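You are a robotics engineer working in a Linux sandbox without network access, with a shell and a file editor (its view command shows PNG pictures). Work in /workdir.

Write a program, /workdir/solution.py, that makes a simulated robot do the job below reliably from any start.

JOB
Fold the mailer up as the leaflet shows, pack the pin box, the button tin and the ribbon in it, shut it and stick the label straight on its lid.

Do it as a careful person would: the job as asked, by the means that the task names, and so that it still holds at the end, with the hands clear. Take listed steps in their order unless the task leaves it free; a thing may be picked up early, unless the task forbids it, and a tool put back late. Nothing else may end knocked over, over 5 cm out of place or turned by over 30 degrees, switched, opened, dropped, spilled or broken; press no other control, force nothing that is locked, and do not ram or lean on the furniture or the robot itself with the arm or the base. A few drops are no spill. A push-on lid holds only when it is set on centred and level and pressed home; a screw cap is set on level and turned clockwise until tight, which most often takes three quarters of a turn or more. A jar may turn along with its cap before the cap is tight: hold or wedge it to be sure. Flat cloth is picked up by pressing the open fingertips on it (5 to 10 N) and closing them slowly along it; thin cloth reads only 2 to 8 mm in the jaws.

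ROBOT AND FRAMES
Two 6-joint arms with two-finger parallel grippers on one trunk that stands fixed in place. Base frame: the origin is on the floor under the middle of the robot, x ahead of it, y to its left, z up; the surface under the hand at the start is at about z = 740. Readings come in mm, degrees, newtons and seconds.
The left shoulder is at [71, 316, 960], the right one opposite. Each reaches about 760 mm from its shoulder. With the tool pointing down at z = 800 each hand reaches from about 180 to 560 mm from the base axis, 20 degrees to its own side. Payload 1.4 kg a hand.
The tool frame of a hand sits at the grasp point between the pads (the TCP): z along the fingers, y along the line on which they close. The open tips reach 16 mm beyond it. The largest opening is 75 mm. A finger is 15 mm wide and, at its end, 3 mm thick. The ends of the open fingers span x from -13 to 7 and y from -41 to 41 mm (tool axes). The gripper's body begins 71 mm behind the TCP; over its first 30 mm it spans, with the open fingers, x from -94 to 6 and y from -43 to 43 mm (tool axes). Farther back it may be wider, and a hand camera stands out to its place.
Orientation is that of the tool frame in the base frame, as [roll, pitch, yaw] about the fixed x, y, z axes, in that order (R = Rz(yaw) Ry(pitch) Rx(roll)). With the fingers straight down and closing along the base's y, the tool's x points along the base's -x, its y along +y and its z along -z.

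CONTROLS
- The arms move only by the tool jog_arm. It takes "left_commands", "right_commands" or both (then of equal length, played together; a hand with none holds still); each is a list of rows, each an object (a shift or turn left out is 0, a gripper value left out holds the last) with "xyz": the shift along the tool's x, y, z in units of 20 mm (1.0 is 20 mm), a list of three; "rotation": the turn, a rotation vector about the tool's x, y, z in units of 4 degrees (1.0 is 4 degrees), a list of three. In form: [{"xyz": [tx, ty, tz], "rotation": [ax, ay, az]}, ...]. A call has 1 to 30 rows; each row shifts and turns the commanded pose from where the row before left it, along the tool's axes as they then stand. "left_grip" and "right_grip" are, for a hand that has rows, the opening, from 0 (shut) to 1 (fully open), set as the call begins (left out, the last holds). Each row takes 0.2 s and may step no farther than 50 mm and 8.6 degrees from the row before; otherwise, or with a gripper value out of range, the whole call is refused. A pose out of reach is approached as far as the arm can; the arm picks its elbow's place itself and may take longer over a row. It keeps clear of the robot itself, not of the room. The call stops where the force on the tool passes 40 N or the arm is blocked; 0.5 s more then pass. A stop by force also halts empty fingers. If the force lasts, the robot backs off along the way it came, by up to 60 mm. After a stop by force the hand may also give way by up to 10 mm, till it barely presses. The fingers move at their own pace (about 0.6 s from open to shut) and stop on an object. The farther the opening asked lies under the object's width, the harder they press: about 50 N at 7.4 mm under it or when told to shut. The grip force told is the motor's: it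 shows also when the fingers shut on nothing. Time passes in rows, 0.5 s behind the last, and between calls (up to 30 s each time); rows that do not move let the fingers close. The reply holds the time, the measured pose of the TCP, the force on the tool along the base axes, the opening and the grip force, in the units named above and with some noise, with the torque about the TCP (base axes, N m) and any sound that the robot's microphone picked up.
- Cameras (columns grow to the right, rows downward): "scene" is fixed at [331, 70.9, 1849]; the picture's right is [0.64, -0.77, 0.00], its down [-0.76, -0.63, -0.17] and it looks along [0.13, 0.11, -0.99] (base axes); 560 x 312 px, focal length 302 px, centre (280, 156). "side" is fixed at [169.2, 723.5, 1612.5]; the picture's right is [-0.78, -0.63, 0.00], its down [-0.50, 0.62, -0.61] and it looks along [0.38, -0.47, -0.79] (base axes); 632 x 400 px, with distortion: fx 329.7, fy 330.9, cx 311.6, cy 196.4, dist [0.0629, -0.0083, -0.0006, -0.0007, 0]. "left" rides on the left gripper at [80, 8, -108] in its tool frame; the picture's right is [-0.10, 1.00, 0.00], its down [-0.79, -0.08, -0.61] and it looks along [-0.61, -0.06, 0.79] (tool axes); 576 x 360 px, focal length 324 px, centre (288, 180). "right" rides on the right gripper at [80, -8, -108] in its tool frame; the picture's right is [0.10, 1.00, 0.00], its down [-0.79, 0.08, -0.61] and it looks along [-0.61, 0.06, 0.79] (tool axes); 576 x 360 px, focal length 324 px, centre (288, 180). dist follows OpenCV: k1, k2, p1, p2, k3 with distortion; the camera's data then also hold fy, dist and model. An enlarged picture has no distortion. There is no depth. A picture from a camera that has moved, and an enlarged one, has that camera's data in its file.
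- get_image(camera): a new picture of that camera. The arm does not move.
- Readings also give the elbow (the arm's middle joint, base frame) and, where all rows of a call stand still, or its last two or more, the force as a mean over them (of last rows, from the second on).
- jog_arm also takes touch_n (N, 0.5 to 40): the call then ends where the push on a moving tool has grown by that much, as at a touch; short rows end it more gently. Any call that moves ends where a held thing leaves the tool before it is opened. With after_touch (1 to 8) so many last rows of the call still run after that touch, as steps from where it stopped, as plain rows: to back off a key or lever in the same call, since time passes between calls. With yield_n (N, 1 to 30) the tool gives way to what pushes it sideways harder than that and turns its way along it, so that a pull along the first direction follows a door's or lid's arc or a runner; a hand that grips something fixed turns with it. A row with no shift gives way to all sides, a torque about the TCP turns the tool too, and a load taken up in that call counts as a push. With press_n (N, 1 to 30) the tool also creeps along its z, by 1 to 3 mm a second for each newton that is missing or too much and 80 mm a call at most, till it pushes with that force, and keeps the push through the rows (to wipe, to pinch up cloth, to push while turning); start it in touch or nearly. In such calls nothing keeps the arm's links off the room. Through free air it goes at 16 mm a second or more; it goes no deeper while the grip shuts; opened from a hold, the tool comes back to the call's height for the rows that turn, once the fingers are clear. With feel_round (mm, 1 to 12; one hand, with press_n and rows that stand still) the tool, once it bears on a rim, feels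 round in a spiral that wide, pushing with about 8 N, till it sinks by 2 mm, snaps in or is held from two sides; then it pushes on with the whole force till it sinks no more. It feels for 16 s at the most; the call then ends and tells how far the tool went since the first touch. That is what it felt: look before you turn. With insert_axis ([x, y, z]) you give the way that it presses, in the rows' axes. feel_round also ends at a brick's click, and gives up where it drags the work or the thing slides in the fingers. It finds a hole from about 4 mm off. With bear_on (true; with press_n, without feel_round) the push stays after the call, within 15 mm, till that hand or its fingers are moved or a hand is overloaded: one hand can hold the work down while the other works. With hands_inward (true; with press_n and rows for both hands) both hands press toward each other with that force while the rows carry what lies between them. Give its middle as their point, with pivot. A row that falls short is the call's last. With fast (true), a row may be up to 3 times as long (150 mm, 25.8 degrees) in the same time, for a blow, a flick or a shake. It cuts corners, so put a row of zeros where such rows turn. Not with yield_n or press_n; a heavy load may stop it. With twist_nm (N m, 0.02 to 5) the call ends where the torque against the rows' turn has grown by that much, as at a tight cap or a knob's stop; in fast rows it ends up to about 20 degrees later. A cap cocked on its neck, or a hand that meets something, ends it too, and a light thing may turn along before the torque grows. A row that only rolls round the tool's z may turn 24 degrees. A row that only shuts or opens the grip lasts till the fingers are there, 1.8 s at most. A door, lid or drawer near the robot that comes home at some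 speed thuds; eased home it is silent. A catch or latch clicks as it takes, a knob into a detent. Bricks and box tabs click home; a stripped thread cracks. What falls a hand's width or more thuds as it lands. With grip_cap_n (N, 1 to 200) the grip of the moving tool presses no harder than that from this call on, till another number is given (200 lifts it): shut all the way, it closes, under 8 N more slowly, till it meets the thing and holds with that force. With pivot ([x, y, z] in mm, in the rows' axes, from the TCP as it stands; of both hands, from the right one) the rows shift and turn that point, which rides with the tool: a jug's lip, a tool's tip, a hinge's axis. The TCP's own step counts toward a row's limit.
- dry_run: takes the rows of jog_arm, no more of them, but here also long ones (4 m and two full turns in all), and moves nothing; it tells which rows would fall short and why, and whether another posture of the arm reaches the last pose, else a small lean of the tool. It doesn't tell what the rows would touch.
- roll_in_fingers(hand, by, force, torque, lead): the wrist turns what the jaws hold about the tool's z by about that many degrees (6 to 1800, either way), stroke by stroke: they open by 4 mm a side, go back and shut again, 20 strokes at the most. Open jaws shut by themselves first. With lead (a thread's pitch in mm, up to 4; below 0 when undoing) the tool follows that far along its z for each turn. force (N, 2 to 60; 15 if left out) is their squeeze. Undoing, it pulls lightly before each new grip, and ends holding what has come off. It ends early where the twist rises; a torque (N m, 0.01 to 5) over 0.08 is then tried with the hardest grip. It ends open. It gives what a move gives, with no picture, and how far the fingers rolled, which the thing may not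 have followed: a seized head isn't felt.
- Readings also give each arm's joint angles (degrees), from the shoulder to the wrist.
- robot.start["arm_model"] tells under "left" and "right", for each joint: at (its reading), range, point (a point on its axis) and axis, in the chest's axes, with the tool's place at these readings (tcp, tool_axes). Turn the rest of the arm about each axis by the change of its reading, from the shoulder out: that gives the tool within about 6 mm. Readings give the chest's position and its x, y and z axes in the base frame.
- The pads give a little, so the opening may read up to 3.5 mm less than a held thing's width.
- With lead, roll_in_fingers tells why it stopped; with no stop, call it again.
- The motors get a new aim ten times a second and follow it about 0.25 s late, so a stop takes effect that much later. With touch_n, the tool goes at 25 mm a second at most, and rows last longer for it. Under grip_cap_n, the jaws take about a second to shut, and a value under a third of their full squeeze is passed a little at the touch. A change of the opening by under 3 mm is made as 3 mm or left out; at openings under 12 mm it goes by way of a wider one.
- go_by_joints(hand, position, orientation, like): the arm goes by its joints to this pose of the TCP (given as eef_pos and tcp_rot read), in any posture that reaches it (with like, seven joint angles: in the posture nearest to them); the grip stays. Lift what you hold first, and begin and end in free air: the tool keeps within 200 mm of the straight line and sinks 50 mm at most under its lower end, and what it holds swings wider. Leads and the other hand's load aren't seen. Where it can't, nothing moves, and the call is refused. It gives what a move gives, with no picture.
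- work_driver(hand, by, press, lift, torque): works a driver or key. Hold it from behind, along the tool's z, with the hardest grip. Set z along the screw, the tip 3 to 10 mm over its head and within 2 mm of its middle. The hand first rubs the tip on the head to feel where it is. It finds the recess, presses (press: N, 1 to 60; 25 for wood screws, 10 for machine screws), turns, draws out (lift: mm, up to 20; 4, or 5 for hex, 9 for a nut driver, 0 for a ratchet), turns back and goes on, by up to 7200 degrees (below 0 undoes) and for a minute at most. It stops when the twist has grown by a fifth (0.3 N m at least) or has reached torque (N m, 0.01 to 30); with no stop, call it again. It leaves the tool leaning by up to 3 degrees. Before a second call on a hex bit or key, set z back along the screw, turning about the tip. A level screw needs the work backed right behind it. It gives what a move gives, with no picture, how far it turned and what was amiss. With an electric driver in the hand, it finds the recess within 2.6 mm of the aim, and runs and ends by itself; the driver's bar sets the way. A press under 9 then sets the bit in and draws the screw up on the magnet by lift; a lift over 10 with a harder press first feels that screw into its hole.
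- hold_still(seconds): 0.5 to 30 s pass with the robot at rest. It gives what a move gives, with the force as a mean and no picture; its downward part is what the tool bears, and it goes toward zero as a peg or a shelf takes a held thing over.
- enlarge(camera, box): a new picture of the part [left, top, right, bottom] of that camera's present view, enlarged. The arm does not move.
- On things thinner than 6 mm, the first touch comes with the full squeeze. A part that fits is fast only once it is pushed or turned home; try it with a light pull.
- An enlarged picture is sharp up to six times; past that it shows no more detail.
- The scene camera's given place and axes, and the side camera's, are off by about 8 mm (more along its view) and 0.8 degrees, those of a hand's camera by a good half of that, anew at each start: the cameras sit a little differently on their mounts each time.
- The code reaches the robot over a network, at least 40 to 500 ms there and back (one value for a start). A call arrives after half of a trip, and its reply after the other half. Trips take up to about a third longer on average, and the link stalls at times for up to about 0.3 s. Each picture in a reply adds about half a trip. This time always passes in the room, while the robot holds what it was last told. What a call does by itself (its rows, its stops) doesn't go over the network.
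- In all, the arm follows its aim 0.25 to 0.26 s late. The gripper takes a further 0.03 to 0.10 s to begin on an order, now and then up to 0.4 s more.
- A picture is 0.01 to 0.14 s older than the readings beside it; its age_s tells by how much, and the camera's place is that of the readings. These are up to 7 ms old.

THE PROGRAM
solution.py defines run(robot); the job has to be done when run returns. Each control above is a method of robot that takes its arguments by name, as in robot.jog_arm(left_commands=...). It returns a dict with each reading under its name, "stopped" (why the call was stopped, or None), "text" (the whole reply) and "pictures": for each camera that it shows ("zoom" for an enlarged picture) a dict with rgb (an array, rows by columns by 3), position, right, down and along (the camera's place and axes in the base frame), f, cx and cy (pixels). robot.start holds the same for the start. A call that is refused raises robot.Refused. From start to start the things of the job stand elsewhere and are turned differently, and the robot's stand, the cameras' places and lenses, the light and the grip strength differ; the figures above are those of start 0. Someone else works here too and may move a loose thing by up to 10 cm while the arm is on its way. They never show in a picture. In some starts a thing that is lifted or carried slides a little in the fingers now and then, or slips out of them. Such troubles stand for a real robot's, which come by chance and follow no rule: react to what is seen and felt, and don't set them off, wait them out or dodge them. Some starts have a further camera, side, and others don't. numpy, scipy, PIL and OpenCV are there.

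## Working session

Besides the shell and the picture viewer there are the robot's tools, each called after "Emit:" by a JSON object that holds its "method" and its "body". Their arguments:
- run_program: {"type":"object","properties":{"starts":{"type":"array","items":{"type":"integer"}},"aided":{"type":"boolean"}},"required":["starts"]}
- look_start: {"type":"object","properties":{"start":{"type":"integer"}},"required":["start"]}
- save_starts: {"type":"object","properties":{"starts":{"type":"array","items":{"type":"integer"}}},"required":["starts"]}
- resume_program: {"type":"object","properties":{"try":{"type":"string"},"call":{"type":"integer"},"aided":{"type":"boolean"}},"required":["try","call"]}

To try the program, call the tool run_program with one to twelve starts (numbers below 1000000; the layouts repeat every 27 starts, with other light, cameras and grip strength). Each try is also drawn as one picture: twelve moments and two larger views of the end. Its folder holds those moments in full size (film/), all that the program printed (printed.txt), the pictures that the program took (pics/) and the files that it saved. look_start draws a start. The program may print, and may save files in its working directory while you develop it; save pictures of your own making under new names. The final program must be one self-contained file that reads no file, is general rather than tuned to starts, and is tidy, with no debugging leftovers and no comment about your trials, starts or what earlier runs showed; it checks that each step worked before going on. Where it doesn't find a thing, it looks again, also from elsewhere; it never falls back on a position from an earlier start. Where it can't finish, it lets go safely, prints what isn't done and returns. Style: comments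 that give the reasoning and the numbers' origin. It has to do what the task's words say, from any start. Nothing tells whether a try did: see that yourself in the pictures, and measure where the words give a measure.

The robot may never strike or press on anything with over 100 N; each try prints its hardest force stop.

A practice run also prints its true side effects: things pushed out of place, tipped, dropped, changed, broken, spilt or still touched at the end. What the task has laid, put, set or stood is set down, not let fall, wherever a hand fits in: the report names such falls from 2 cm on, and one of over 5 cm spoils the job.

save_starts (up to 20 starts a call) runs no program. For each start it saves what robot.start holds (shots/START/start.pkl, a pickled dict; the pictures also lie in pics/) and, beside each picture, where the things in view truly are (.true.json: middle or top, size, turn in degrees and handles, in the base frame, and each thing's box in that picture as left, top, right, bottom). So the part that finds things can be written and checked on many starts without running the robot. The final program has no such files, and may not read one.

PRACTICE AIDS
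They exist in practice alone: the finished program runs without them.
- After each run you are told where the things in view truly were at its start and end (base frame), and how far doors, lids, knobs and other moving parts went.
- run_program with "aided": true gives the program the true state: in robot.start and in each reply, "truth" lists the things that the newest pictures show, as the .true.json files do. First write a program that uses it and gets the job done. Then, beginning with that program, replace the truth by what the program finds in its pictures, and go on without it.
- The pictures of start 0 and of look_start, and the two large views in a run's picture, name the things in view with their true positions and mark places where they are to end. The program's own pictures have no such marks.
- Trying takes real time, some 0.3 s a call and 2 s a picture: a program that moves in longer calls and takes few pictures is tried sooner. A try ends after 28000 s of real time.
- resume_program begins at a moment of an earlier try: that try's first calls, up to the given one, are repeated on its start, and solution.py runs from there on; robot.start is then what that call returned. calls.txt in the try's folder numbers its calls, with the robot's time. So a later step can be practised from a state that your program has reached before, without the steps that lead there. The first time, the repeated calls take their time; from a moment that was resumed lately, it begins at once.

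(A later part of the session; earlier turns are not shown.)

Emit:
{"method": "run_program", "body": {"starts": [2050,2077,2104,2131,2045,2072,2041,2068,2026,2053,2076,2078], "aided": true}}

```text
start 2050: the program ran to its end; ended at 2271 s after 1388 calls; force stops 0; side effects: none; picture: runs/109_start2050/film.png
truly, at the start (base frame, mm): mailer middle [311.0, -24.0, 741.0], turned -106.0 degrees; pin box middle [561.0, 228.0, 756.0], turned -4.0 degrees; mailer inside top [315.0, -25.0, 743.0], turned -106.0 degrees; button tin middle [548.0, 151.0, 756.0], turned -22.0 degrees; ribbon middle [575.0, 305.0, 756.0], turned 10.0 degrees; label middle [328.0, -337.0, 815.0], turned -68.0 degrees; mailer right outer wall middle [277.0, -143.0, 741.0], turned to -0.0 degrees (shut 90.0, open 0.0); mailer right back ear middle [355.0, -153.0, 741.0], turned to 0.0 degrees (shut 90.0, open 0.0); mailer back wall middle [388.0, -46.0, 741.0], turned to -0.0 degrees (shut 90.0, open 0.0); mailer right wall top middle [267.0, -176.0, 741.0], turned to -0.0 degrees (shut 90.0, open 0.0); mailer right front ear middle [205.0, -109.0, 741.0], turned to -0.0 degrees (shut 90.0, open 0.0); mailer front wall middle [235.0, -2.0, 741.0], turned to 0.0 degrees (shut 90.0, open 0.0); mailer right inner wall middle [258.0, -207.0, 741.0], turned to -0.0 degrees (shut 90.0, open 0.0); mailer right lid wing middle [433.0, -168.0, 741.0], turned to 0.0 degrees (shut 90.0, open 0.0); mailer lid middle [462.0, -68.0, 741.0], turned to -0.0 degrees (shut 90.0, open 0.0); mailer left back ear middle [417.0, 61.0, 741.0], turned to 0.0 degrees (shut 90.0, open 0.0)
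truly, at the end (base frame, mm): mailer middle [447.0, 93.0, 741.0], turned -75.0 degrees; pin box middle [451.0, 43.0, 751.0], turned 11.0 degrees; mailer inside top [451.0, 94.0, 743.0], turned -75.0 degrees; button tin middle [459.0, 95.0, 751.0], turned 71.0 degrees; ribbon middle [424.0, 135.0, 751.0], turned 113.0 degrees; label middle [448.0, 92.0, 802.0], turned -75.0 degrees; label feeder middle [368.0, -321.0, 777.0], turned -68.0 degrees; mailer left wall top middle [424.0, 180.0, 802.0], turned to 93.7 degrees (shut 90.0, open 0.0); mailer left outer wall middle [423.0, 183.0, 772.0], turned to 89.6 degrees (shut 90.0, open 0.0); mailer left front ear middle [397.0, 173.0, 771.0], turned to 89.4 degrees (shut 90.0, open 0.0); mailer left inner wall middle [425.0, 176.0, 772.0], turned to 85.6 degrees (shut 90.0, open 0.0); mailer left back ear middle [450.0, 187.0, 770.0], turned to 89.4 degrees (shut 90.0, open 0.0); mailer left lid wing middle [428.0, 169.0, 778.0], turned to 98.1 degrees (shut 90.0, open 0.0); parts board middle [572.0, 229.0, 744.0], turned -5.0 degrees; mailer lid middle [447.0, 93.0, 800.0], turned to 91.5 degrees (shut 90.0, open 0.0); mailer right wall top middle [470.0, 5.0, 802.0], turned to 93.8 degrees (shut 90.0, open 0.0)
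truly, parts that move: mailer right outer wall turns from 90 (shut) to 0 (open) degrees: -0 at the start, -0.1 to 90.5 on the way, 89.6 at the end; mailer right back ear turns from 90 (shut) to 0 (open) degrees: 0 at the start, -18.9 to 146.4 on the way, 89.4 at the end; mailer back wall turns from 90 (shut) to 0 (open) degrees: -0 at the start, -0 to 150.1 on the way, 91.3 at the end; mailer right wall top turns from 90 (shut) to 0 (open) degrees: -0 at the start, -0.9 to 95.1 on the way, 93.8 at the end; mailer right front ear turns from 90 (shut) to 0 (open) degrees: -0 at the start, -2.7 to 148.5 on the way, 89.4 at the end; mailer front wall turns from 90 (shut) to 0 (open) degrees: 0 at the start, 0 to 121.4 on the way, 89.2 at the end; mailer right inner wall turns from 90 (shut) to 0 (open) degrees: -0 at the start, -0 to 134.8 on the way, 85.6 at the end; mailer right lid wing turns from 90 (shut) to 0 (open) degrees: 0 at the start, -0.1 to 158.8 on the way, 94.3 at the end
Done: the mailer is folded, packed, shut and labelled.

start 2077: the program ran to its end; ended at 2148 s after 1244 calls; force stops 0; side effects: none; picture: runs/109_start2077/film.png
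truly, at the start (base frame, mm): mailer middle [311.0, -24.0, 741.0], turned -106.0 degrees; pin box middle [561.0, 228.0, 756.0], turned -4.0 degrees; mailer inside top [315.0, -25.0, 743.0], turned -106.0 degrees; button tin middle [548.0, 151.0, 756.0], turned -22.0 degrees; ribbon middle [575.0, 305.0, 756.0], turned 10.0 degrees; label middle [328.0, -337.0, 815.0], turned -68.0 degrees; mailer right outer wall middle [277.0, -143.0, 741.0], turned to -0.0 degrees (shut 90.0, open 0.0); mailer right back ear middle [355.0, -153.0, 741.0], turned to 0.0 degrees (shut 90.0, open 0.0); mailer back wall middle [388.0, -46.0, 741.0], turned to -0.0 degrees (shut 90.0, open 0.0); mailer right wall top middle [267.0, -176.0, 741.0], turned to -0.0 degrees (shut 90.0, open 0.0); mailer right front ear middle [205.0, -109.0, 741.0], turned to -0.0 degrees (shut 90.0, open 0.0); mailer front wall middle [235.0, -2.0, 741.0], turned to 0.0 degrees (shut 90.0, open 0.0); mailer right inner wall middle [258.0, -207.0, 741.0], turned to -0.0 degrees (shut 90.0, open 0.0); mailer right lid wing middle [433.0, -168.0, 741.0], turned to 0.0 degrees (shut 90.0, open 0.0); mailer lid middle [462.0, -68.0, 741.0], turned to -0.0 degrees (shut 90.0, open 0.0); mailer left back ear middle [417.0, 61.0, 741.0], turned to 0.0 degrees (shut 90.0, open 0.0)
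truly, at the end (base frame, mm): mailer middle [439.0, 10.0, 741.0], turned -87.0 degrees; pin box middle [442.0, -40.0, 751.0], turned -3.0 degrees; mailer inside top [443.0, 10.0, 743.0], turned -87.0 degrees; button tin middle [455.0, 12.0, 751.0], turned 57.0 degrees; ribbon middle [427.0, 57.0, 751.0], turned 89.0 degrees; label middle [440.0, 6.0, 802.0], turned -87.0 degrees; label feeder middle [368.0, -321.0, 777.0], turned -68.0 degrees; mailer left wall top middle [435.0, 100.0, 802.0], turned to 93.8 degrees (shut 90.0, open 0.0); mailer right wall top middle [444.0, -80.0, 802.0], turned to 93.4 degrees (shut 90.0, open 0.0); mailer left front ear middle [407.0, 98.0, 771.0], turned to 89.4 degrees (shut 90.0, open 0.0); mailer left outer wall middle [435.0, 103.0, 772.0], turned to 89.6 degrees (shut 90.0, open 0.0); mailer left inner wall middle [435.0, 96.0, 772.0], turned to 85.5 degrees (shut 90.0, open 0.0); mailer left lid wing middle [437.0, 91.0, 778.0], turned to 92.5 degrees (shut 90.0, open 0.0); parts board middle [561.0, 228.0, 744.0], turned -10.0 degrees; mailer right front ear middle [416.0, -82.0, 771.0], turned to 89.4 degrees (shut 90.0, open 0.0); mailer left back ear middle [462.0, 101.0, 770.0], turned to 89.4 degrees (shut 90.0, open 0.0)
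truly, parts that move: mailer right outer wall turns from 90 (shut) to 0 (open) degrees: -0 at the start, -0.1 to 90.5 on the way, 89.6 at the end; mailer right back ear turns from 90 (shut) to 0 (open) degrees: 0 at the start, -21.8 to 144.9 on the way, 89.4 at the end; mailer back wall turns from 90 (shut) to 0 (open) degrees: -0 at the start, -0 to 151 on the way, 91.3 at the end; mailer right wall top turns from 90 (shut) to 0 (open) degrees: -0 at the start, -0 to 94.7 on the way, 93.4 at the end; mailer right front ear turns from 90 (shut) to 0 (open) degrees: -0 at the start, -2.2 to 147.1 on the way, 89.4 at the end; mailer front wall turns from 90 (shut) to 0 (open) degrees: 0 at the start, 0 to 123.4 on the way, 89.2 at the end; mailer right inner wall turns from 90 (shut) to 0 (open) degrees: -0 at the start, -0 to 133.2 on the way, 86 at the end; mailer right lid wing turns from 90 (shut) to 0 (open) degrees: 0 at the start, -1.5 to 159.1 on the way, 94.6 at the end
Done: the mailer is folded, packed, shut and labelled.

start 2104: the program ran to its end; ended at 2358 s after 1419 calls; force stops 1, the hardest at 40 N; side effects: none; picture: runs/109_start2104/film.png
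truly, at the start (base frame, mm): mailer middle [311.0, -24.0, 741.0], turned -106.0 degrees; pin box middle [561.0, 228.0, 756.0], turned -4.0 degrees; mailer inside top [315.0, -25.0, 743.0], turned -106.0 degrees; button tin middle [548.0, 151.0, 756.0], turned -22.0 degrees; ribbon middle [575.0, 305.0, 756.0], turned 10.0 degrees; label middle [328.0, -337.0, 815.0], turned -68.0 degrees; mailer right outer wall middle [277.0, -143.0, 741.0], turned to -0.0 degrees (shut 90.0, open 0.0); mailer right back ear middle [355.0, -153.0, 741.0], turned to 0.0 degrees (shut 90.0, open 0.0); mailer right wall top middle [267.0, -176.0, 741.0], turned to -0.0 degrees (shut 90.0, open 0.0); mailer right inner wall middle [258.0, -207.0, 741.0], turned to -0.0 degrees (shut 90.0, open 0.0); mailer right front ear middle [205.0, -109.0, 741.0], turned to -0.0 degrees (shut 90.0, open 0.0); mailer back wall middle [388.0, -46.0, 741.0], turned to -0.0 degrees (shut 90.0, open 0.0); mailer right lid wing middle [433.0, -168.0, 741.0], turned to 0.0 degrees (shut 90.0, open 0.0); mailer front wall middle [235.0, -2.0, 741.0], turned to 0.0 degrees (shut 90.0, open 0.0); mailer lid middle [462.0, -68.0, 741.0], turned to -0.0 degrees (shut 90.0, open 0.0); label feeder middle [368.0, -321.0, 777.0], turned -68.0 degrees
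truly, at the end (base frame, mm): mailer middle [434.0, -42.0, 741.0], turned -83.0 degrees; pin box middle [435.0, -93.0, 751.0], turned 3.0 degrees; mailer inside top [438.0, -41.0, 743.0], turned -83.0 degrees; button tin middle [451.0, -39.0, 751.0], turned 66.0 degrees; ribbon middle [414.0, 5.0, 751.0], turned 102.0 degrees; label middle [433.0, -43.0, 802.0], turned -83.0 degrees; label feeder middle [368.0, -321.0, 777.0], turned -68.0 degrees; mailer right wall top middle [446.0, -131.0, 802.0], turned to 93.2 degrees (shut 90.0, open 0.0); mailer right front ear middle [418.0, -135.0, 771.0], turned to 89.4 degrees (shut 90.0, open 0.0); mailer right outer wall middle [446.0, -135.0, 772.0], turned to 89.6 degrees (shut 90.0, open 0.0); mailer right inner wall middle [445.0, -128.0, 772.0], turned to 86.1 degrees (shut 90.0, open 0.0); mailer right lid wing middle [446.0, -121.0, 778.0], turned to 95.4 degrees (shut 90.0, open 0.0); mailer right back ear middle [472.0, -128.0, 770.0], turned to 89.4 degrees (shut 90.0, open 0.0); mailer left wall top middle [422.0, 47.0, 802.0], turned to 93.2 degrees (shut 90.0, open 0.0); mailer lid middle [434.0, -42.0, 800.0], turned to 91.5 degrees (shut 90.0, open 0.0); mailer front wall middle [385.0, -48.0, 772.0], turned to 89.2 degrees (shut 90.0, open 0.0)
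truly, parts that move: mailer right outer wall turns from 90 (shut) to 0 (open) degrees: -0 at the start, -0.6 to 90.5 on the way, 89.6 at the end; mailer right back ear turns from 90 (shut) to 0 (open) degrees: 0 at the start, -17.8 to 147.3 on the way, 89.4 at the end; mailer right wall top turns from 90 (shut) to 0 (open) degrees: -0 at the start, -0 to 94.4 on the way, 93.2 at the end; mailer right inner wall turns from 90 (shut) to 0 (open) degrees: -0 at the start, -0 to 133.4 on the way, 86.1 at the end; mailer right front ear turns from 90 (shut) to 0 (open) degrees: -0 at the start, -0 to 142.3 on the way, 89.4 at the end; mailer back wall turns from 90 (shut) to 0 (open) degrees: -0 at the start, -0 to 149.7 on the way, 91.3 at the end; mailer right lid wing turns from 90 (shut) to 0 (open) degrees: 0 at the start, -1.1 to 160.5 on the way, 95.4 at the end; mailer front wall turns from 90 (shut) to 0 (open) degrees: 0 at the start, 0 to 121.5 on the way, 89.2 at the end
Done: the mailer is folded, packed, shut and labelled.

start 2131: the program ran to its end; ended at 2489 s after 1322 calls; force stops 0; side effects: none; picture: runs/109_start2131/film.png
truly, at the start (base frame, mm): mailer middle [311.0, -24.0, 741.0], turned -106.0 degrees; pin box middle [561.0, 228.0, 756.0], turned -4.0 degrees; mailer inside top [315.0, -25.0, 743.0], turned -106.0 degrees; button tin middle [548.0, 151.0, 756.0], turned -22.0 degrees; ribbon middle [575.0, 305.0, 756.0], turned 10.0 degrees; label middle [328.0, -337.0, 815.0], turned -68.0 degrees; mailer right outer wall middle [277.0, -143.0, 741.0], turned to -0.0 degrees (shut 90.0, open 0.0); mailer right back ear middle [355.0, -153.0, 741.0], turned to 0.0 degrees (shut 90.0, open 0.0); mailer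 right wall top middle [267.0, -176.0, 741.0], turned to -0.0 degrees (shut 90.0, open 0.0); mailer right inner wall middle [258.0, -207.0, 741.0], turned to -0.0 degrees (shut 90.0, open 0.0); mailer right front ear middle [205.0, -109.0, 741.0], turned to -0.0 degrees (shut 90.0, open 0.0); mailer back wall middle [388.0, -46.0, 741.0], turned to -0.0 degrees (shut 90.0, open 0.0); mailer right lid wing middle [433.0, -168.0, 741.0], turned to 0.0 degrees (shut 90.0, open 0.0); mailer front wall middle [235.0, -2.0, 741.0], turned to 0.0 degrees (shut 90.0, open 0.0); label feeder middle [368.0, -321.0, 777.0], turned -68.0 degrees; mailer lid middle [462.0, -68.0, 741.0], turned to -0.0 degrees (shut 90.0, open 0.0)
truly, at the end (base frame, mm): mailer middle [442.0, 125.0, 741.0], turned -73.0 degrees; pin box middle [455.0, 75.0, 751.0], turned 10.0 degrees; mailer inside top [446.0, 127.0, 743.0], turned -73.0 degrees; button tin middle [459.0, 129.0, 751.0], turned 74.0 degrees; ribbon middle [418.0, 163.0, 751.0], turned 109.0 degrees; label middle [441.0, 126.0, 802.0], turned -74.0 degrees; label feeder middle [368.0, -321.0, 777.0], turned -68.0 degrees; mailer left wall top middle [415.0, 212.0, 802.0], turned to 93.7 degrees (shut 90.0, open 0.0); mailer left outer wall middle [414.0, 215.0, 772.0], turned to 89.6 degrees (shut 90.0, open 0.0); mailer left front ear middle [389.0, 203.0, 771.0], turned to 89.4 degrees (shut 90.0, open 0.0); mailer left inner wall middle [417.0, 208.0, 772.0], turned to 85.6 degrees (shut 90.0, open 0.0); mailer left lid wing middle [420.0, 202.0, 778.0], turned to 94.8 degrees (shut 90.0, open 0.0); mailer left back ear middle [441.0, 219.0, 770.0], turned to 89.4 degrees (shut 90.0, open 0.0); mailer lid middle [442.0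, 125.0, 800.0], turned to 91.5 degrees (shut 90.0, open 0.0); mailer front wall middle [395.0, 111.0, 772.0], turned to 89.2 degrees (shut 90.0, open 0.0); mailer tuck flap middle [398.0, 112.0, 771.0], turned to 88.1 degrees (shut 90.0, open 0.0)
truly, parts that move: mailer right outer wall turns from 90 (shut) to 0 (open) degrees: -0 at the start, -0.1 to 90.5 on the way, 89.6 at the end; mailer right back ear turns from 90 (shut) to 0 (open) degrees: 0 at the start, -23.6 to 142.6 on the way, 89.4 at the end; mailer right wall top turns from 90 (shut) to 0 (open) degrees: -0 at the start, -0.2 to 94.9 on the way, 93.7 at the end; mailer right inner wall turns from 90 (shut) to 0 (open) degrees: -0 at the start, -0.2 to 135.1 on the way, 85.6 at the end; mailer right front ear turns from 90 (shut) to 0 (open) degrees: -0 at the start, -1.3 to 148 on the way, 89.4 at the end; mailer back wall turns from 90 (shut) to 0 (open) degrees: -0 at the start, -0 to 150.8 on the way, 91.3 at the end; mailer right lid wing turns from 90 (shut) to 0 (open) degrees: 0 at the start, -1.4 to 156.9 on the way, 93.3 at the end; mailer front wall turns from 90 (shut) to 0 (open) degrees: 0 at the start, 0 to 120.8 on the way, 89.2 at the end
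Done: the mailer is folded, packed, shut and labelled.

start 2045: the program ran to its end; ended at 2829 s after 1635 calls; force stops 1, the hardest at 40 N; side effects: none; picture: runs/109_start2045/film.png
truly, at the start (base frame, mm): mailer middle [258.0, 156.0, 741.0], turned -104.0 degrees; pin box middle [458.0, 446.0, 756.0], turned 62.0 degrees; mailer inside top [262.0, 155.0, 743.0], turned -104.0 degrees; button tin middle [523.0, 403.0, 756.0], turned 44.0 degrees; ribbon middle [394.0, 489.0, 756.0], turned 76.0 degrees; label middle [415.0, -150.0, 815.0], turned -85.0 degrees; mailer right back ear middle [307.0, 29.0, 741.0], turned to 0.0 degrees (shut 90.0, open 0.0); mailer right outer wall middle [228.0, 36.0, 741.0], turned to -0.0 degrees (shut 90.0, open 0.0); mailer right wall top middle [220.0, 3.0, 741.0], turned to -0.0 degrees (shut 90.0, open 0.0); mailer right inner wall middle [212.0, -29.0, 741.0], turned to -0.0 degrees (shut 90.0, open 0.0); mailer left inner wall middle [305.0, 341.0, 741.0], turned to -0.0 degrees (shut 90.0, open 0.0); mailer right lid wing middle [385.0, 17.0, 741.0], turned to 0.0 degrees (shut 90.0, open 0.0); parts board middle [458.0, 446.0, 744.0], turned 56.0 degrees; mailer right front ear middle [155.0, 67.0, 741.0], turned to -0.0 degrees (shut 90.0, open 0.0); mailer left wall top middle [297.0, 309.0, 741.0], turned to -0.0 degrees (shut 90.0, open 0.0); mailer back wall middle [335.0, 137.0, 741.0], turned to -0.0 degrees (shut 90.0, open 0.0)
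truly, at the end (base frame, mm): mailer middle [423.0, 116.0, 741.0], turned -81.0 degrees; pin box middle [425.0, 64.0, 751.0], turned 4.0 degrees; mailer inside top [427.0, 117.0, 743.0], turned -81.0 degrees; button tin middle [437.0, 118.0, 751.0], turned 127.0 degrees; ribbon middle [407.0, 158.0, 751.0], turned 147.0 degrees; label middle [424.0, 116.0, 802.0], turned -80.0 degrees; parts board middle [459.0, 446.0, 744.0], turned 56.0 degrees; mailer left wall top middle [409.0, 205.0, 802.0], turned to 93.2 degrees (shut 90.0, open 0.0); label feeder middle [458.0, -147.0, 777.0], turned -86.0 degrees; mailer left outer wall middle [408.0, 209.0, 772.0], turned to 89.6 degrees (shut 90.0, open 0.0); mailer left front ear middle [381.0, 201.0, 771.0], turned to 89.4 degrees (shut 90.0, open 0.0); mailer left inner wall middle [410.0, 201.0, 772.0], turned to 86.2 degrees (shut 90.0, open 0.0); mailer left lid wing middle [412.0, 196.0, 778.0], turned to 93.0 degrees (shut 90.0, open 0.0); mailer left back ear middle [436.0, 209.0, 770.0], turned to 89.4 degrees (shut 90.0, open 0.0); mailer lid middle [423.0, 116.0, 800.0], turned to 91.5 degrees (shut 90.0, open 0.0); mailer front wall middle [374.0, 108.0, 772.0], turned to 89.2 degrees (shut 90.0, open 0.0)
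truly, parts that move: mailer right back ear turns from 90 (shut) to 0 (open) degrees: 0 at the start, -21.8 to 147.5 on the way, 89.4 at the end; mailer right outer wall turns from 90 (shut) to 0 (open) degrees: -0 at the start, -0.1 to 90.5 on the way, 89.6 at the end; mailer right wall top turns from 90 (shut) to 0 (open) degrees: -0 at the start, -0.2 to 95.1 on the way, 94.5 at the end; mailer right inner wall turns from 90 (shut) to 0 (open) degrees: -0 at the start, -0 to 109.5 on the way, 84.8 at the end; mailer left inner wall turns from 90 (shut) to 0 (open) degrees: -0 at the start, -0 to 138.6 on the way, 86.2 at the end; mailer right lid wing turns from 90 (shut) to 0 (open) degrees: 0 at the start, -1.5 to 159 on the way, 94.6 at the end; mailer right front ear turns from 90 (shut) to 0 (open) degrees: -0 at the start, -0 to 149 on the way, 89.4 at the end; mailer left wall top turns from 90 (shut) to 0 (open) degrees: -0 at the start, -0.1 to 94.9 on the way, 93.2 at the end
Done: the mailer is folded, packed, shut and labelled.

start 2072: the program ran to its end; ended at 2673 s after 1612 calls; force stops 4, the hardest at 47 N; side effects: none; picture: runs/109_start2072/film.png
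truly, at the start (base frame, mm): mailer middle [258.0, 156.0, 741.0], turned -104.0 degrees; pin box middle [458.0, 446.0, 756.0], turned 62.0 degrees; mailer inside top [262.0, 155.0, 743.0], turned -104.0 degrees; button tin middle [523.0, 403.0, 756.0], turned 44.0 degrees; ribbon middle [394.0, 489.0, 756.0], turned 76.0 degrees; label middle [415.0, -150.0, 815.0], turned -85.0 degrees; mailer left inner wall middle [305.0, 341.0, 741.0], turned to -0.0 degrees (shut 90.0, open 0.0); mailer right back ear middle [307.0, 29.0, 741.0], turned to 0.0 degrees (shut 90.0, open 0.0); mailer right outer wall middle [228.0, 36.0, 741.0], turned to -0.0 degrees (shut 90.0, open 0.0); mailer left wall top middle [297.0, 309.0, 741.0], turned to -0.0 degrees (shut 90.0, open 0.0); mailer right wall top middle [220.0, 3.0, 741.0], turned to -0.0 degrees (shut 90.0, open 0.0); mailer left outer wall middle [288.0, 277.0, 741.0], turned to -0.0 degrees (shut 90.0, open 0.0); mailer right inner wall middle [212.0, -29.0, 741.0], turned to -0.0 degrees (shut 90.0, open 0.0); mailer left front ear middle [210.0, 283.0, 741.0], turned to -0.0 degrees (shut 90.0, open 0.0); mailer back wall middle [335.0, 137.0, 741.0], turned to -0.0 degrees (shut 90.0, open 0.0); mailer right front ear middle [155.0, 67.0, 741.0], turned to -0.0 degrees (shut 90.0, open 0.0)
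truly, at the end (base frame, mm): mailer middle [450.0, 70.0, 741.0], turned -89.0 degrees; pin box middle [443.0, 18.0, 751.0], turned -3.0 degrees; mailer inside top [454.0, 70.0, 743.0], turned -89.0 degrees; button tin middle [469.0, 71.0, 751.0], turned 118.0 degrees; ribbon middle [438.0, 118.0, 751.0], turned 140.0 degrees; label middle [450.0, 72.0, 802.0], turned -88.0 degrees; label feeder middle [458.0, -147.0, 777.0], turned -86.0 degrees; mailer right wall top middle [452.0, -21.0, 802.0], turned to 93.1 degrees (shut 90.0, open 0.0); parts board middle [459.0, 446.0, 744.0], turned 56.0 degrees; mailer right front ear middle [424.0, -21.0, 771.0], turned to 89.4 degrees (shut 90.0, open 0.0); mailer right outer wall middle [452.0, -24.0, 772.0], turned to 89.6 degrees (shut 90.0, open 0.0); mailer right inner wall middle [452.0, -17.0, 772.0], turned to 86.2 degrees (shut 90.0, open 0.0); mailer right lid wing middle [453.0, -11.0, 778.0], turned to 94.4 degrees (shut 90.0, open 0.0); mailer right back ear middle [479.0, -20.0, 770.0], turned to 89.4 degrees (shut 90.0, open 0.0); mailer left wall top middle [448.0, 160.0, 802.0], turned to 93.9 degrees (shut 90.0, open 0.0); mailer left front ear middle [420.0, 159.0, 771.0], turned to 89.4 degrees (shut 90.0, open 0.0)
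truly, parts that move: mailer left inner wall turns from 90 (shut) to 0 (open) degrees: -0 at the start, -0 to 132.2 on the way, 85.5 at the end; mailer right back ear turns from 90 (shut) to 0 (open) degrees: 0 at the start, -22.7 to 145.3 on the way, 89.4 at the end; mailer right outer wall turns from 90 (shut) to 0 (open) degrees: -0 at the start, -0.1 to 91 on the way, 89.6 at the end; mailer left wall top turns from 90 (shut) to 0 (open) degrees: -0 at the start, -0 to 95.3 on the way, 93.9 at the end; mailer right wall top turns from 90 (shut) to 0 (open) degrees: -0 at the start, -0.4 to 95.6 on the way, 93.1 at the end; mailer left outer wall turns from 90 (shut) to 0 (open) degrees: -0 at the start, -0.1 to 90.5 on the way, 89.6 at the end; mailer right inner wall turns from 90 (shut) to 0 (open) degrees: -0 at the start, -0.1 to 134.7 on the way, 86.2 at the end; mailer left front ear turns from 90 (shut) to 0 (open) degrees: -0 at the start, -33.8 to 152.9 on the way, 89.4 at the end
Done: the mailer is folded, packed, shut and labelled.

start 2041: the program ran to its end; ended at 2347 s after 1317 calls; force stops 0; side effects: none; picture: runs/109_start2041/film.png
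truly, at the start (base frame, mm): mailer middle [300.0, 124.0, 741.0], turned -87.0 degrees; pin box middle [498.0, 427.0, 756.0], turned 108.0 degrees; mailer inside top [304.0, 124.0, 743.0], turned -87.0 degrees; button tin middle [574.0, 443.0, 756.0], turned 90.0 degrees; ribbon middle [422.0, 410.0, 756.0], turned 122.0 degrees; label middle [448.0, -204.0, 815.0], turned -91.0 degrees; mailer right outer wall middle [307.0, 0.0, 741.0], turned to -0.0 degrees (shut 90.0, open 0.0); mailer right front ear middle [228.0, 9.0, 741.0], turned to -0.0 degrees (shut 90.0, open 0.0); mailer right wall top middle [309.0, -33.0, 741.0], turned to -0.0 degrees (shut 90.0, open 0.0); mailer right inner wall middle [310.0, -66.0, 741.0], turned to -0.0 degrees (shut 90.0, open 0.0); mailer right back ear middle [384.0, 17.0, 741.0], turned to 0.0 degrees (shut 90.0, open 0.0); mailer front wall middle [221.0, 120.0, 741.0], turned to 0.0 degrees (shut 90.0, open 0.0); mailer back wall middle [380.0, 128.0, 741.0], turned to -0.0 degrees (shut 90.0, open 0.0); mailer right lid wing middle [463.0, 28.0, 741.0], turned to 0.0 degrees (shut 90.0, open 0.0); mailer lid middle [458.0, 132.0, 741.0], turned to -0.0 degrees (shut 90.0, open 0.0); mailer left front ear middle [217.0, 231.0, 741.0], turned to -0.0 degrees (shut 90.0, open 0.0)
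truly, at the end (base frame, mm): mailer middle [436.0, 87.0, 741.0], turned -83.0 degrees; pin box middle [436.0, 37.0, 751.0], turned 1.0 degrees; mailer inside top [440.0, 88.0, 743.0], turned -83.0 degrees; button tin middle [452.0, 91.0, 751.0], turned 156.0 degrees; ribbon middle [420.0, 130.0, 751.0], turned -168.0 degrees; label middle [439.0, 86.0, 802.0], turned -84.0 degrees; label feeder middle [491.0, -205.0, 777.0], turned -91.0 degrees; parts board middle [498.0, 427.0, 744.0], turned 102.0 degrees; mailer left wall top middle [426.0, 177.0, 802.0], turned to 93.3 degrees (shut 90.0, open 0.0); mailer left front ear middle [398.0, 173.0, 771.0], turned to 89.4 degrees (shut 90.0, open 0.0); mailer left outer wall middle [425.0, 180.0, 772.0], turned to 89.6 degrees (shut 90.0, open 0.0); mailer left inner wall middle [426.0, 173.0, 772.0], turned to 86.1 degrees (shut 90.0, open 0.0); mailer left lid wing middle [429.0, 165.0, 778.0], turned to 100.2 degrees (shut 90.0, open 0.0); mailer left back ear middle [452.0, 180.0, 770.0], turned to 89.4 degrees (shut 90.0, open 0.0); mailer right wall top middle [446.0, -2.0, 802.0], turned to 91.0 degrees (shut 90.0, open 0.0); mailer right front ear middle [418.0, -6.0, 771.0], turned to 89.4 degrees (shut 90.0, open 0.0)
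truly, parts that move: mailer right outer wall turns from 90 (shut) to 0 (open) degrees: -0 at the start, -0.1 to 90.5 on the way, 89.5 at the end; mailer right front ear turns from 90 (shut) to 0 (open) degrees: -0 at the start, -0 to 142.6 on the way, 89.4 at the end; mailer right wall top turns from 90 (shut) to 0 (open) degrees: -0 at the start, -0 to 92.2 on the way, 91 at the end; mailer right inner wall turns from 90 (shut) to 0 (open) degrees: -0 at the start, -0 to 131.7 on the way, 88.3 at the end; mailer right back ear turns from 90 (shut) to 0 (open) degrees: 0 at the start, -5.5 to 146.9 on the way, 89.4 at the end; mailer front wall turns from 90 (shut) to 0 (open) degrees: 0 at the start, 0 to 139.6 on the way, 89.2 at the end; mailer back wall turns from 90 (shut) to 0 (open) degrees: -0 at the start, -0 to 148.2 on the way, 91.3 at the end; mailer right lid wing turns from 90 (shut) to 0 (open) degrees: 0 at the start, 0 to 159.8 on the way, 94.8 at the end
Done: the mailer is folded, packed, shut and labelled.

start 2068: the program ran to its end; ended at 2528 s after 1239 calls; force stops 0; side effects: none; picture: runs/109_start2068/film.png
truly, at the start (base frame, mm): mailer middle [300.0, 124.0, 741.0], turned -87.0 degrees; pin box middle [498.0, 426.0, 756.0], turned 108.0 degrees; mailer inside top [304.0, 124.0, 743.0], turned -87.0 degrees; button tin middle [574.0, 443.0, 756.0], turned 90.0 degrees; ribbon middle [422.0, 410.0, 756.0], turned 122.0 degrees; label middle [448.0, -204.0, 815.0], turned -91.0 degrees; mailer right outer wall middle [307.0, 0.0, 741.0], turned to -0.0 degrees (shut 90.0, open 0.0); mailer right front ear middle [228.0, 9.0, 741.0], turned to -0.0 degrees (shut 90.0, open 0.0); mailer right wall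 top middle [309.0, -34.0, 741.0], turned to -0.0 degrees (shut 90.0, open 0.0); mailer right inner wall middle [310.0, -66.0, 741.0], turned to -0.0 degrees (shut 90.0, open 0.0); mailer right back ear middle [384.0, 17.0, 741.0], turned to 0.0 degrees (shut 90.0, open 0.0); mailer front wall middle [221.0, 120.0, 741.0], turned to 0.0 degrees (shut 90.0, open 0.0); mailer back wall middle [380.0, 128.0, 741.0], turned to -0.0 degrees (shut 90.0, open 0.0); mailer right lid wing middle [463.0, 28.0, 741.0], turned to 0.0 degrees (shut 90.0, open 0.0); mailer lid middle [458.0, 132.0, 741.0], turned to -0.0 degrees (shut 90.0, open 0.0); mailer left front ear middle [217.0, 231.0, 741.0], turned to -0.0 degrees (shut 90.0, open 0.0)
truly, at the end (base frame, mm): mailer middle [426.0, 62.0, 741.0], turned -87.0 degrees; pin box middle [424.0, 11.0, 751.0], turned 180.0 degrees; mailer inside top [430.0, 63.0, 743.0], turned -87.0 degrees; button tin middle [441.0, 61.0, 751.0], turned 153.0 degrees; ribbon middle [410.0, 104.0, 751.0], turned -158.0 degrees; label middle [428.0, 61.0, 802.0], turned -87.0 degrees; label feeder middle [491.0, -205.0, 777.0], turned -91.0 degrees; parts board middle [498.0, 426.0, 744.0], turned 102.0 degrees; mailer left wall top middle [422.0, 152.0, 802.0], turned to 93.4 degrees (shut 90.0, open 0.0); mailer left front ear middle [394.0, 151.0, 771.0], turned to 89.4 degrees (shut 90.0, open 0.0); mailer left outer wall middle [421.0, 156.0, 772.0], turned to 89.6 degrees (shut 90.0, open 0.0); mailer left inner wall middle [422.0, 149.0, 772.0], turned to 85.9 degrees (shut 90.0, open 0.0); mailer left lid wing middle [424.0, 141.0, 778.0], turned to 98.7 degrees (shut 90.0, open 0.0); mailer left back ear middle [449.0, 154.0, 770.0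], turned to 89.4 degrees (shut 90.0, open 0.0); mailer right wall top middle [431.0, -28.0, 802.0], turned to 93.5 degrees (shut 90.0, open 0.0); mailer right front ear middle [403.0, -29.0, 771.0], turned to 89.4 degrees (shut 90.0, open 0.0)
truly, parts that move: mailer right outer wall turns from 90 (shut) to 0 (open) degrees: -0 at the start, -0.1 to 90.4 on the way, 89.6 at the end; mailer right front ear turns from 90 (shut) to 0 (open) degrees: -0 at the start, -0 to 139.5 on the way, 89.4 at the end; mailer right wall top turns from 90 (shut) to 0 (open) degrees: -0 at the start, -0.7 to 95.2 on the way, 93.5 at the end; mailer right inner wall turns from 90 (shut) to 0 (open) degrees: -0 at the start, -0 to 136 on the way, 85.8 at the end; mailer right back ear turns from 90 (shut) to 0 (open) degrees: 0 at the start, -10.6 to 146.2 on the way, 89.4 at the end; mailer front wall turns from 90 (shut) to 0 (open) degrees: 0 at the start, 0 to 131 on the way, 89.2 at the end; mailer back wall turns from 90 (shut) to 0 (open) degrees: -0 at the start, -0 to 149.9 on the way, 91.3 at the end; mailer right lid wing turns from 90 (shut) to 0 (open) degrees: 0 at the start, 0 to 158.7 on the way, 94.3 at the end
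Done: the mailer is folded, packed, shut and labelled.

start 2026: the program ran to its end; ended at 2758 s after 1319 calls; force stops 0; side effects: none; picture: runs/109_start2026/film.png
truly, at the start (base frame, mm): mailer middle [318.0, -39.0, 741.0], turned -77.0 degrees; pin box middle [526.0, 271.0, 756.0], turned 11.0 degrees; mailer inside top [322.0, -38.0, 743.0], turned -77.0 degrees; button tin middle [533.0, 193.0, 756.0], turned -7.0 degrees; ribbon middle [519.0, 348.0, 756.0], turned 25.0 degrees; label middle [453.0, -290.0, 815.0], turned -70.0 degrees; mailer right outer wall middle [347.0, -159.0, 741.0], turned to -0.0 degrees (shut 90.0, open 0.0); mailer right front ear middle [268.0, -165.0, 741.0], turned to -0.0 degrees (shut 90.0, open 0.0); mailer right wall top middle [355.0, -192.0, 741.0], turned to -0.0 degrees (shut 90.0, open 0.0); mailer front wall middle [241.0, -57.0, 741.0], turned to 0.0 degrees (shut 90.0, open 0.0); mailer right back ear middle [420.0, -129.0, 741.0], turned to 0.0 degrees (shut 90.0, open 0.0); mailer right inner wall middle [362.0, -224.0, 741.0], turned to -0.0 degrees (shut 90.0, open 0.0); mailer back wall middle [396.0, -20.0, 741.0], turned to -0.0 degrees (shut 90.0, open 0.0); mailer right lid wing middle [495.0, -104.0, 741.0], turned to 0.0 degrees (shut 90.0, open 0.0); mailer lid middle [472.0, -2.0, 741.0], turned to -0.0 degrees (shut 90.0, open 0.0); mailer left front ear middle [217.0, 52.0, 741.0], turned to -0.0 degrees (shut 90.0, open 0.0)
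truly, at the end (base frame, mm): mailer middle [457.0, -5.0, 741.0], turned -75.0 degrees; pin box middle [467.0, -54.0, 751.0], turned 11.0 degrees; mailer inside top [461.0, -4.0, 743.0], turned -75.0 degrees; button tin middle [473.0, 0.0, 751.0], turned 99.0 degrees; ribbon middle [434.0, 36.0, 751.0], turned -63.0 degrees; label middle [455.0, -5.0, 802.0], turned -76.0 degrees; label feeder middle [493.0, -275.0, 777.0], turned -70.0 degrees; parts board middle [555.0, 273.0, 744.0], turned 8.0 degrees; mailer left wall top middle [434.0, 83.0, 802.0], turned to 93.0 degrees (shut 90.0, open 0.0); mailer right wall top middle [480.0, -92.0, 802.0], turned to 93.8 degrees (shut 90.0, open 0.0); mailer left outer wall middle [434.0, 86.0, 772.0], turned to 89.6 degrees (shut 90.0, open 0.0); mailer left front ear middle [407.0, 75.0, 771.0], turned to 89.4 degrees (shut 90.0, open 0.0); mailer right front ear middle [453.0, -99.0, 771.0], turned to 89.4 degrees (shut 90.0, open 0.0); mailer left inner wall middle [435.0, 79.0, 772.0], turned to 86.3 degrees (shut 90.0, open 0.0); mailer left back ear middle [461.0, 89.0, 770.0], turned to 89.4 degrees (shut 90.0, open 0.0); mailer left lid wing middle [439.0, 72.0, 778.0], turned to 98.6 degrees (shut 90.0, open 0.0)
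truly, parts that move: mailer right outer wall turns from 90 (shut) to 0 (open) degrees: -0 at the start, -0.1 to 90.5 on the way, 89.6 at the end; mailer right front ear turns from 90 (shut) to 0 (open) degrees: -0 at the start, -0 to 149.2 on the way, 89.4 at the end; mailer right wall top turns from 90 (shut) to 0 (open) degrees: -0 at the start, -0 to 95 on the way, 93.8 at the end; mailer front wall turns from 90 (shut) to 0 (open) degrees: 0 at the start, 0 to 113.3 on the way, 89.2 at the end; mailer right back ear turns from 90 (shut) to 0 (open) degrees: 0 at the start, -45.2 to 147.5 on the way, 89.4 at the end; mailer right inner wall turns from 90 (shut) to 0 (open) degrees: -0 at the start, -0.3 to 137.7 on the way, 85.5 at the end; mailer back wall turns from 90 (shut) to 0 (open) degrees: -0 at the start, -0 to 149.9 on the way, 91.3 at the end; mailer right lid wing turns from 90 (shut) to 0 (open) degrees: 0 at the start, -0.4 to 159.4 on the way, 95.1 at the end
Done: the mailer is folded, packed, shut and labelled.

start 2053: the program ran to its end; ended at 3328 s after 1657 calls; force stops 0; side effects: none; picture: runs/109_start2053/film.png
truly, at the start (base frame, mm): mailer middle [318.0, -38.0, 741.0], turned -77.0 degrees; pin box middle [526.0, 271.0, 756.0], turned 11.0 degrees; mailer inside top [322.0, -38.0, 743.0], turned -77.0 degrees; button tin middle [533.0, 193.0, 756.0], turned -7.0 degrees; ribbon middle [519.0, 349.0, 756.0], turned 25.0 degrees; label middle [453.0, -290.0, 815.0], turned -70.0 degrees; mailer front wall middle [241.0, -57.0, 741.0], turned to 0.0 degrees (shut 90.0, open 0.0); mailer right front ear middle [268.0, -165.0, 741.0], turned to -0.0 degrees (shut 90.0, open 0.0); mailer right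 outer wall middle [347.0, -159.0, 741.0], turned to -0.0 degrees (shut 90.0, open 0.0); mailer right wall top middle [355.0, -192.0, 741.0], turned to -0.0 degrees (shut 90.0, open 0.0); mailer right inner wall middle [362.0, -224.0, 741.0], turned to -0.0 degrees (shut 90.0, open 0.0); mailer back wall middle [396.0, -20.0, 741.0], turned to -0.0 degrees (shut 90.0, open 0.0); mailer left front ear middle [217.0, 52.0, 741.0], turned to -0.0 degrees (shut 90.0, open 0.0); mailer right back ear middle [420.0, -129.0, 741.0], turned to 0.0 degrees (shut 90.0, open 0.0); mailer left outer wall middle [290.0, 82.0, 741.0], turned to -0.0 degrees (shut 90.0, open 0.0); mailer left wall top middle [282.0, 115.0, 741.0], turned to -0.0 degrees (shut 90.0, open 0.0)
truly, at the end (base frame, mm): mailer middle [454.0, 23.0, 741.0], turned -78.0 degrees; pin box middle [460.0, -24.0, 751.0], turned 1.0 degrees; mailer inside top [458.0, 23.0, 743.0], turned -78.0 degrees; button tin middle [474.0, 30.0, 751.0], turned -69.0 degrees; ribbon middle [433.0, 67.0, 751.0], turned 131.0 degrees; label middle [450.0, 20.0, 802.0], turned -78.0 degrees; label feeder middle [493.0, -275.0, 777.0], turned -70.0 degrees; parts board middle [526.0, 271.0, 744.0], turned 5.0 degrees; mailer left wall top middle [436.0, 111.0, 802.0], turned to 92.8 degrees (shut 90.0, open 0.0); mailer left outer wall middle [435.0, 114.0, 772.0], turned to 89.6 degrees (shut 90.0, open 0.0); mailer left front ear middle [408.0, 105.0, 771.0], turned to 89.4 degrees (shut 90.0, open 0.0); mailer left inner wall middle [436.0, 107.0, 773.0], turned to 86.5 degrees (shut 90.0, open 0.0); mailer left lid wing middle [439.0, 101.0, 778.0], turned to 95.1 degrees (shut 90.0, open 0.0); mailer left back ear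 middle [462.0, 116.0, 770.0], turned to 89.4 degrees (shut 90.0, open 0.0); mailer right wall top middle [473.0, -66.0, 802.0], turned to 93.5 degrees (shut 90.0, open 0.0); mailer right front ear middle [445.0, -71.0, 771.0], turned to 89.4 degrees (shut 90.0, open 0.0)
truly, parts that move: mailer front wall turns from 90 (shut) to 0 (open) degrees: 0 at the start, 0 to 123.6 on the way, 89.2 at the end; mailer right front ear turns from 90 (shut) to 0 (open) degrees: -0 at the start, -4.9 to 144.8 on the way, 89.4 at the end; mailer right outer wall turns from 90 (shut) to 0 (open) degrees: -0 at the start, -0.1 to 90.5 on the way, 89.6 at the end; mailer right wall top turns from 90 (shut) to 0 (open) degrees: -0 at the start, -0 to 95 on the way, 93.5 at the end; mailer right inner wall turns from 90 (shut) to 0 (open) degrees: -0 at the start, -0.2 to 107 on the way, 85.8 at the end; mailer back wall turns from 90 (shut) to 0 (open) degrees: -0 at the start, -0 to 152.1 on the way, 91.3 at the end; mailer left front ear turns from 90 (shut) to 0 (open) degrees: -0 at the start, -0 to 150.2 on the way, 89.4 at the end; mailer right back ear turns from 90 (shut) to 0 (open) degrees: 0 at the start, -23.3 to 145.7 on the way, 89.4 at the end
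Done: the mailer is folded, packed, shut and labelled.

start 2076: the program ran to its end; ended at 3145 s after 1498 calls; force stops 0; side effects: none; picture: runs/109_start2076/film.png
truly, at the start (base frame, mm): mailer middle [293.0, 13.0, 741.0], turned -67.0 degrees; pin box middle [344.0, 350.0, 756.0], turned -89.0 degrees; mailer inside top [297.0, 14.0, 743.0], turned -67.0 degrees; button tin middle [267.0, 356.0, 756.0], turned -107.0 degrees; ribbon middle [422.0, 344.0, 756.0], turned -75.0 degrees; label middle [438.0, -186.0, 815.0], turned -95.0 degrees; parts board middle [344.0, 350.0, 744.0], turned -95.0 degrees; mailer left back ear middle [322.0, 146.0, 741.0], turned to 0.0 degrees (shut 90.0, open 0.0); mailer left inner wall middle [219.0, 189.0, 741.0], turned to -0.0 degrees (shut 90.0, open 0.0); mailer left wall top middle [232.0, 158.0, 741.0], turned to -0.0 degrees (shut 90.0, open 0.0); mailer left lid wing middle [398.0, 170.0, 741.0], turned to 0.0 degrees (shut 90.0, open 0.0); mailer left outer wall middle [245.0, 127.0, 741.0], turned to -0.0 degrees (shut 90.0, open 0.0); mailer left front ear middle [178.0, 85.0, 741.0], turned to -0.0 degrees (shut 90.0, open 0.0); mailer back wall middle [367.0, 44.0, 741.0], turned to -0.0 degrees (shut 90.0, open 0.0); mailer lid middle [439.0, 74.0, 741.0], turned to -0.0 degrees (shut 90.0, open 0.0); mailer right inner wall middle [368.0, -163.0, 741.0], turned to -0.0 degrees (shut 90.0, open 0.0)
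truly, at the end (base frame, mm): mailer middle [440.0, 157.0, 741.0], turned -81.0 degrees; pin box middle [442.0, 108.0, 751.0], turned 5.0 degrees; mailer inside top [444.0, 158.0, 743.0], turned -81.0 degrees; button tin middle [456.0, 162.0, 751.0], turned -173.0 degrees; ribbon middle [422.0, 200.0, 751.0], turned -34.0 degrees; label middle [438.0, 157.0, 802.0], turned -81.0 degrees; parts board middle [344.0, 350.0, 744.0], turned -95.0 degrees; mailer left wall top middle [426.0, 246.0, 802.0], turned to 92.8 degrees (shut 90.0, open 0.0); label feeder middle [481.0, -189.0, 777.0], turned -95.0 degrees; mailer left front ear middle [398.0, 242.0, 771.0], turned to 89.4 degrees (shut 90.0, open 0.0); mailer left outer wall middle [425.0, 250.0, 772.0], turned to 89.6 degrees (shut 90.0, open 0.0); mailer left lid wing middle [429.0, 238.0, 778.0], turned to 92.0 degrees (shut 90.0, open 0.0); mailer left inner wall middle [427.0, 243.0, 773.0], turned to 86.6 degrees (shut 90.0, open 0.0); mailer left back ear middle [453.0, 250.0, 770.0], turned to 89.4 degrees (shut 90.0, open 0.0); mailer lid middle [440.0, 157.0, 800.0], turned to 91.5 degrees (shut 90.0, open 0.0); mailer front wall middle [391.0, 150.0, 772.0], turned to 89.2 degrees (shut 90.0, open 0.0)
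truly, parts that move: mailer left back ear turns from 90 (shut) to 0 (open) degrees: 0 at the start, -48.7 to 147.4 on the way, 89.4 at the end; mailer left inner wall turns from 90 (shut) to 0 (open) degrees: -0 at the start, -0 to 137.2 on the way, 86.6 at the end; mailer left wall top turns from 90 (shut) to 0 (open) degrees: -0 at the start, -0 to 95.1 on the way, 92.8 at the end; mailer left lid wing turns from 90 (shut) to 0 (open) degrees: 0 at the start, -0.3 to 154.9 on the way, 92 at the end; mailer left outer wall turns from 90 (shut) to 0 (open) degrees: -0 at the start, -0.1 to 90.5 on the way, 89.6 at the end; mailer left front ear turns from 90 (shut) to 0 (open) degrees: -0 at the start, -19.1 to 153 on the way, 89.4 at the end; mailer back wall turns from 90 (shut) to 0 (open) degrees: -0 at the start, -0 to 150.6 on the way, 91.3 at the end; mailer lid turns from 90 (shut) to 0 (open) degrees: -0 at the start, -20.5 to 91.5 on the way, 91.5 at the end
Done: the mailer is folded, packed, shut and labelled.

start 2078: the program ran to its end; ended at 3163 s after 1676 calls; force stops 3, the hardest at 45 N; side effects: none; picture: runs/109_start2078/film.png
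truly, at the start (base frame, mm): mailer middle [271.0, -105.0, 741.0], turned -96.0 degrees; pin box middle [510.0, 151.0, 756.0], turned 166.0 degrees; mailer inside top [275.0, -106.0, 743.0], turned -96.0 degrees; button tin middle [537.0, 224.0, 756.0], turned 148.0 degrees; ribbon middle [483.0, 78.0, 756.0], turned 180.0 degrees; label middle [378.0, -409.0, 815.0], turned -104.0 degrees; mailer back wall middle [350.0, -113.0, 741.0], turned to -0.0 degrees (shut 90.0, open 0.0); mailer right back ear middle [337.0, -224.0, 741.0], turned to 0.0 degrees (shut 90.0, open 0.0); mailer right outer wall middle [258.0, -229.0, 741.0], turned to -0.0 degrees (shut 90.0, open 0.0); mailer front wall middle [192.0, -97.0, 741.0], turned to 0.0 degrees (shut 90.0, open 0.0); mailer right wall top middle [255.0, -262.0, 741.0], turned to -0.0 degrees (shut 90.0, open 0.0); mailer right front ear middle [182.0, -208.0, 741.0], turned to -0.0 degrees (shut 90.0, open 0.0); mailer lid middle [427.0, -121.0, 741.0], turned to -0.0 degrees (shut 90.0, open 0.0); mailer right lid wing middle [417.0, -225.0, 741.0], turned to 0.0 degrees (shut 90.0, open 0.0); mailer right inner wall middle [251.0, -295.0, 741.0], turned to -0.0 degrees (shut 90.0, open 0.0); mailer left back ear middle [360.0, -3.0, 741.0], turned to 0.0 degrees (shut 90.0, open 0.0)
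truly, at the end (base frame, mm): mailer middle [394.0, -8.0, 741.0], turned -79.0 degrees; pin box middle [400.0, -57.0, 751.0], turned 7.0 degrees; mailer inside top [398.0, -7.0, 743.0], turned -79.0 degrees; button tin middle [409.0, -4.0, 751.0], turned -110.0 degrees; ribbon middle [374.0, 36.0, 751.0], turned -57.0 degrees; label middle [392.0, -8.0, 802.0], turned -81.0 degrees; label feeder middle [419.0, -419.0, 777.0], turned -104.0 degrees; mailer right wall top middle [411.0, -97.0, 802.0], turned to 93.1 degrees (shut 90.0, open 0.0); mailer left wall top middle [378.0, 81.0, 802.0], turned to 94.7 degrees (shut 90.0, open 0.0); mailer right front ear middle [383.0, -102.0, 771.0], turned to 89.4 degrees (shut 90.0, open 0.0); mailer right outer wall middle [411.0, -100.0, 772.0], turned to 89.6 degrees (shut 90.0, open 0.0); mailer right inner wall middle [410.0, -93.0, 772.0], turned to 86.3 degrees (shut 90.0, open 0.0); mailer right lid wing middle [411.0, -87.0, 778.0], turned to 92.7 degrees (shut 90.0, open 0.0); mailer left outer wall middle [377.0, 84.0, 772.0], turned to 89.6 degrees (shut 90.0, open 0.0); mailer left front ear middle [350.0, 75.0, 771.0], turned to 89.4 degrees (shut 90.0, open 0.0); mailer left inner wall middle [378.0, 77.0, 772.0], turned to 84.6 degrees (shut 90.0, open 0.0)
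truly, parts that move: mailer back wall turns from 90 (shut) to 0 (open) degrees: -0 at the start, -0 to 148.7 on the way, 91.3 at the end; mailer right back ear turns from 90 (shut) to 0 (open) degrees: 0 at the start, -44.3 to 141.9 on the way, 89.4 at the end; mailer right outer wall turns from 90 (shut) to 0 (open) degrees: -0 at the start, -0.1 to 90.4 on the way, 89.6 at the end; mailer front wall turns from 90 (shut) to 0 (open) degrees: 0 at the start, -0.3 to 132.8 on the way, 89.2 at the end; mailer right wall top turns from 90 (shut) to 0 (open) degrees: -0 at the start, -0 to 94.8 on the way, 93.1 at the end; mailer right front ear turns from 90 (shut) to 0 (open) degrees: -0 at the start, -0 to 142 on the way, 89.4 at the end; mailer lid turns from 90 (shut) to 0 (open) degrees: -0 at the start, -26.4 to 91.5 on the way, 91.5 at the end; mailer right lid wing turns from 90 (shut) to 0 (open) degrees: 0 at the start, 0 to 155.9 on the way, 92.7 at the end
Done: the mailer is folded, packed, shut and labelled.
```

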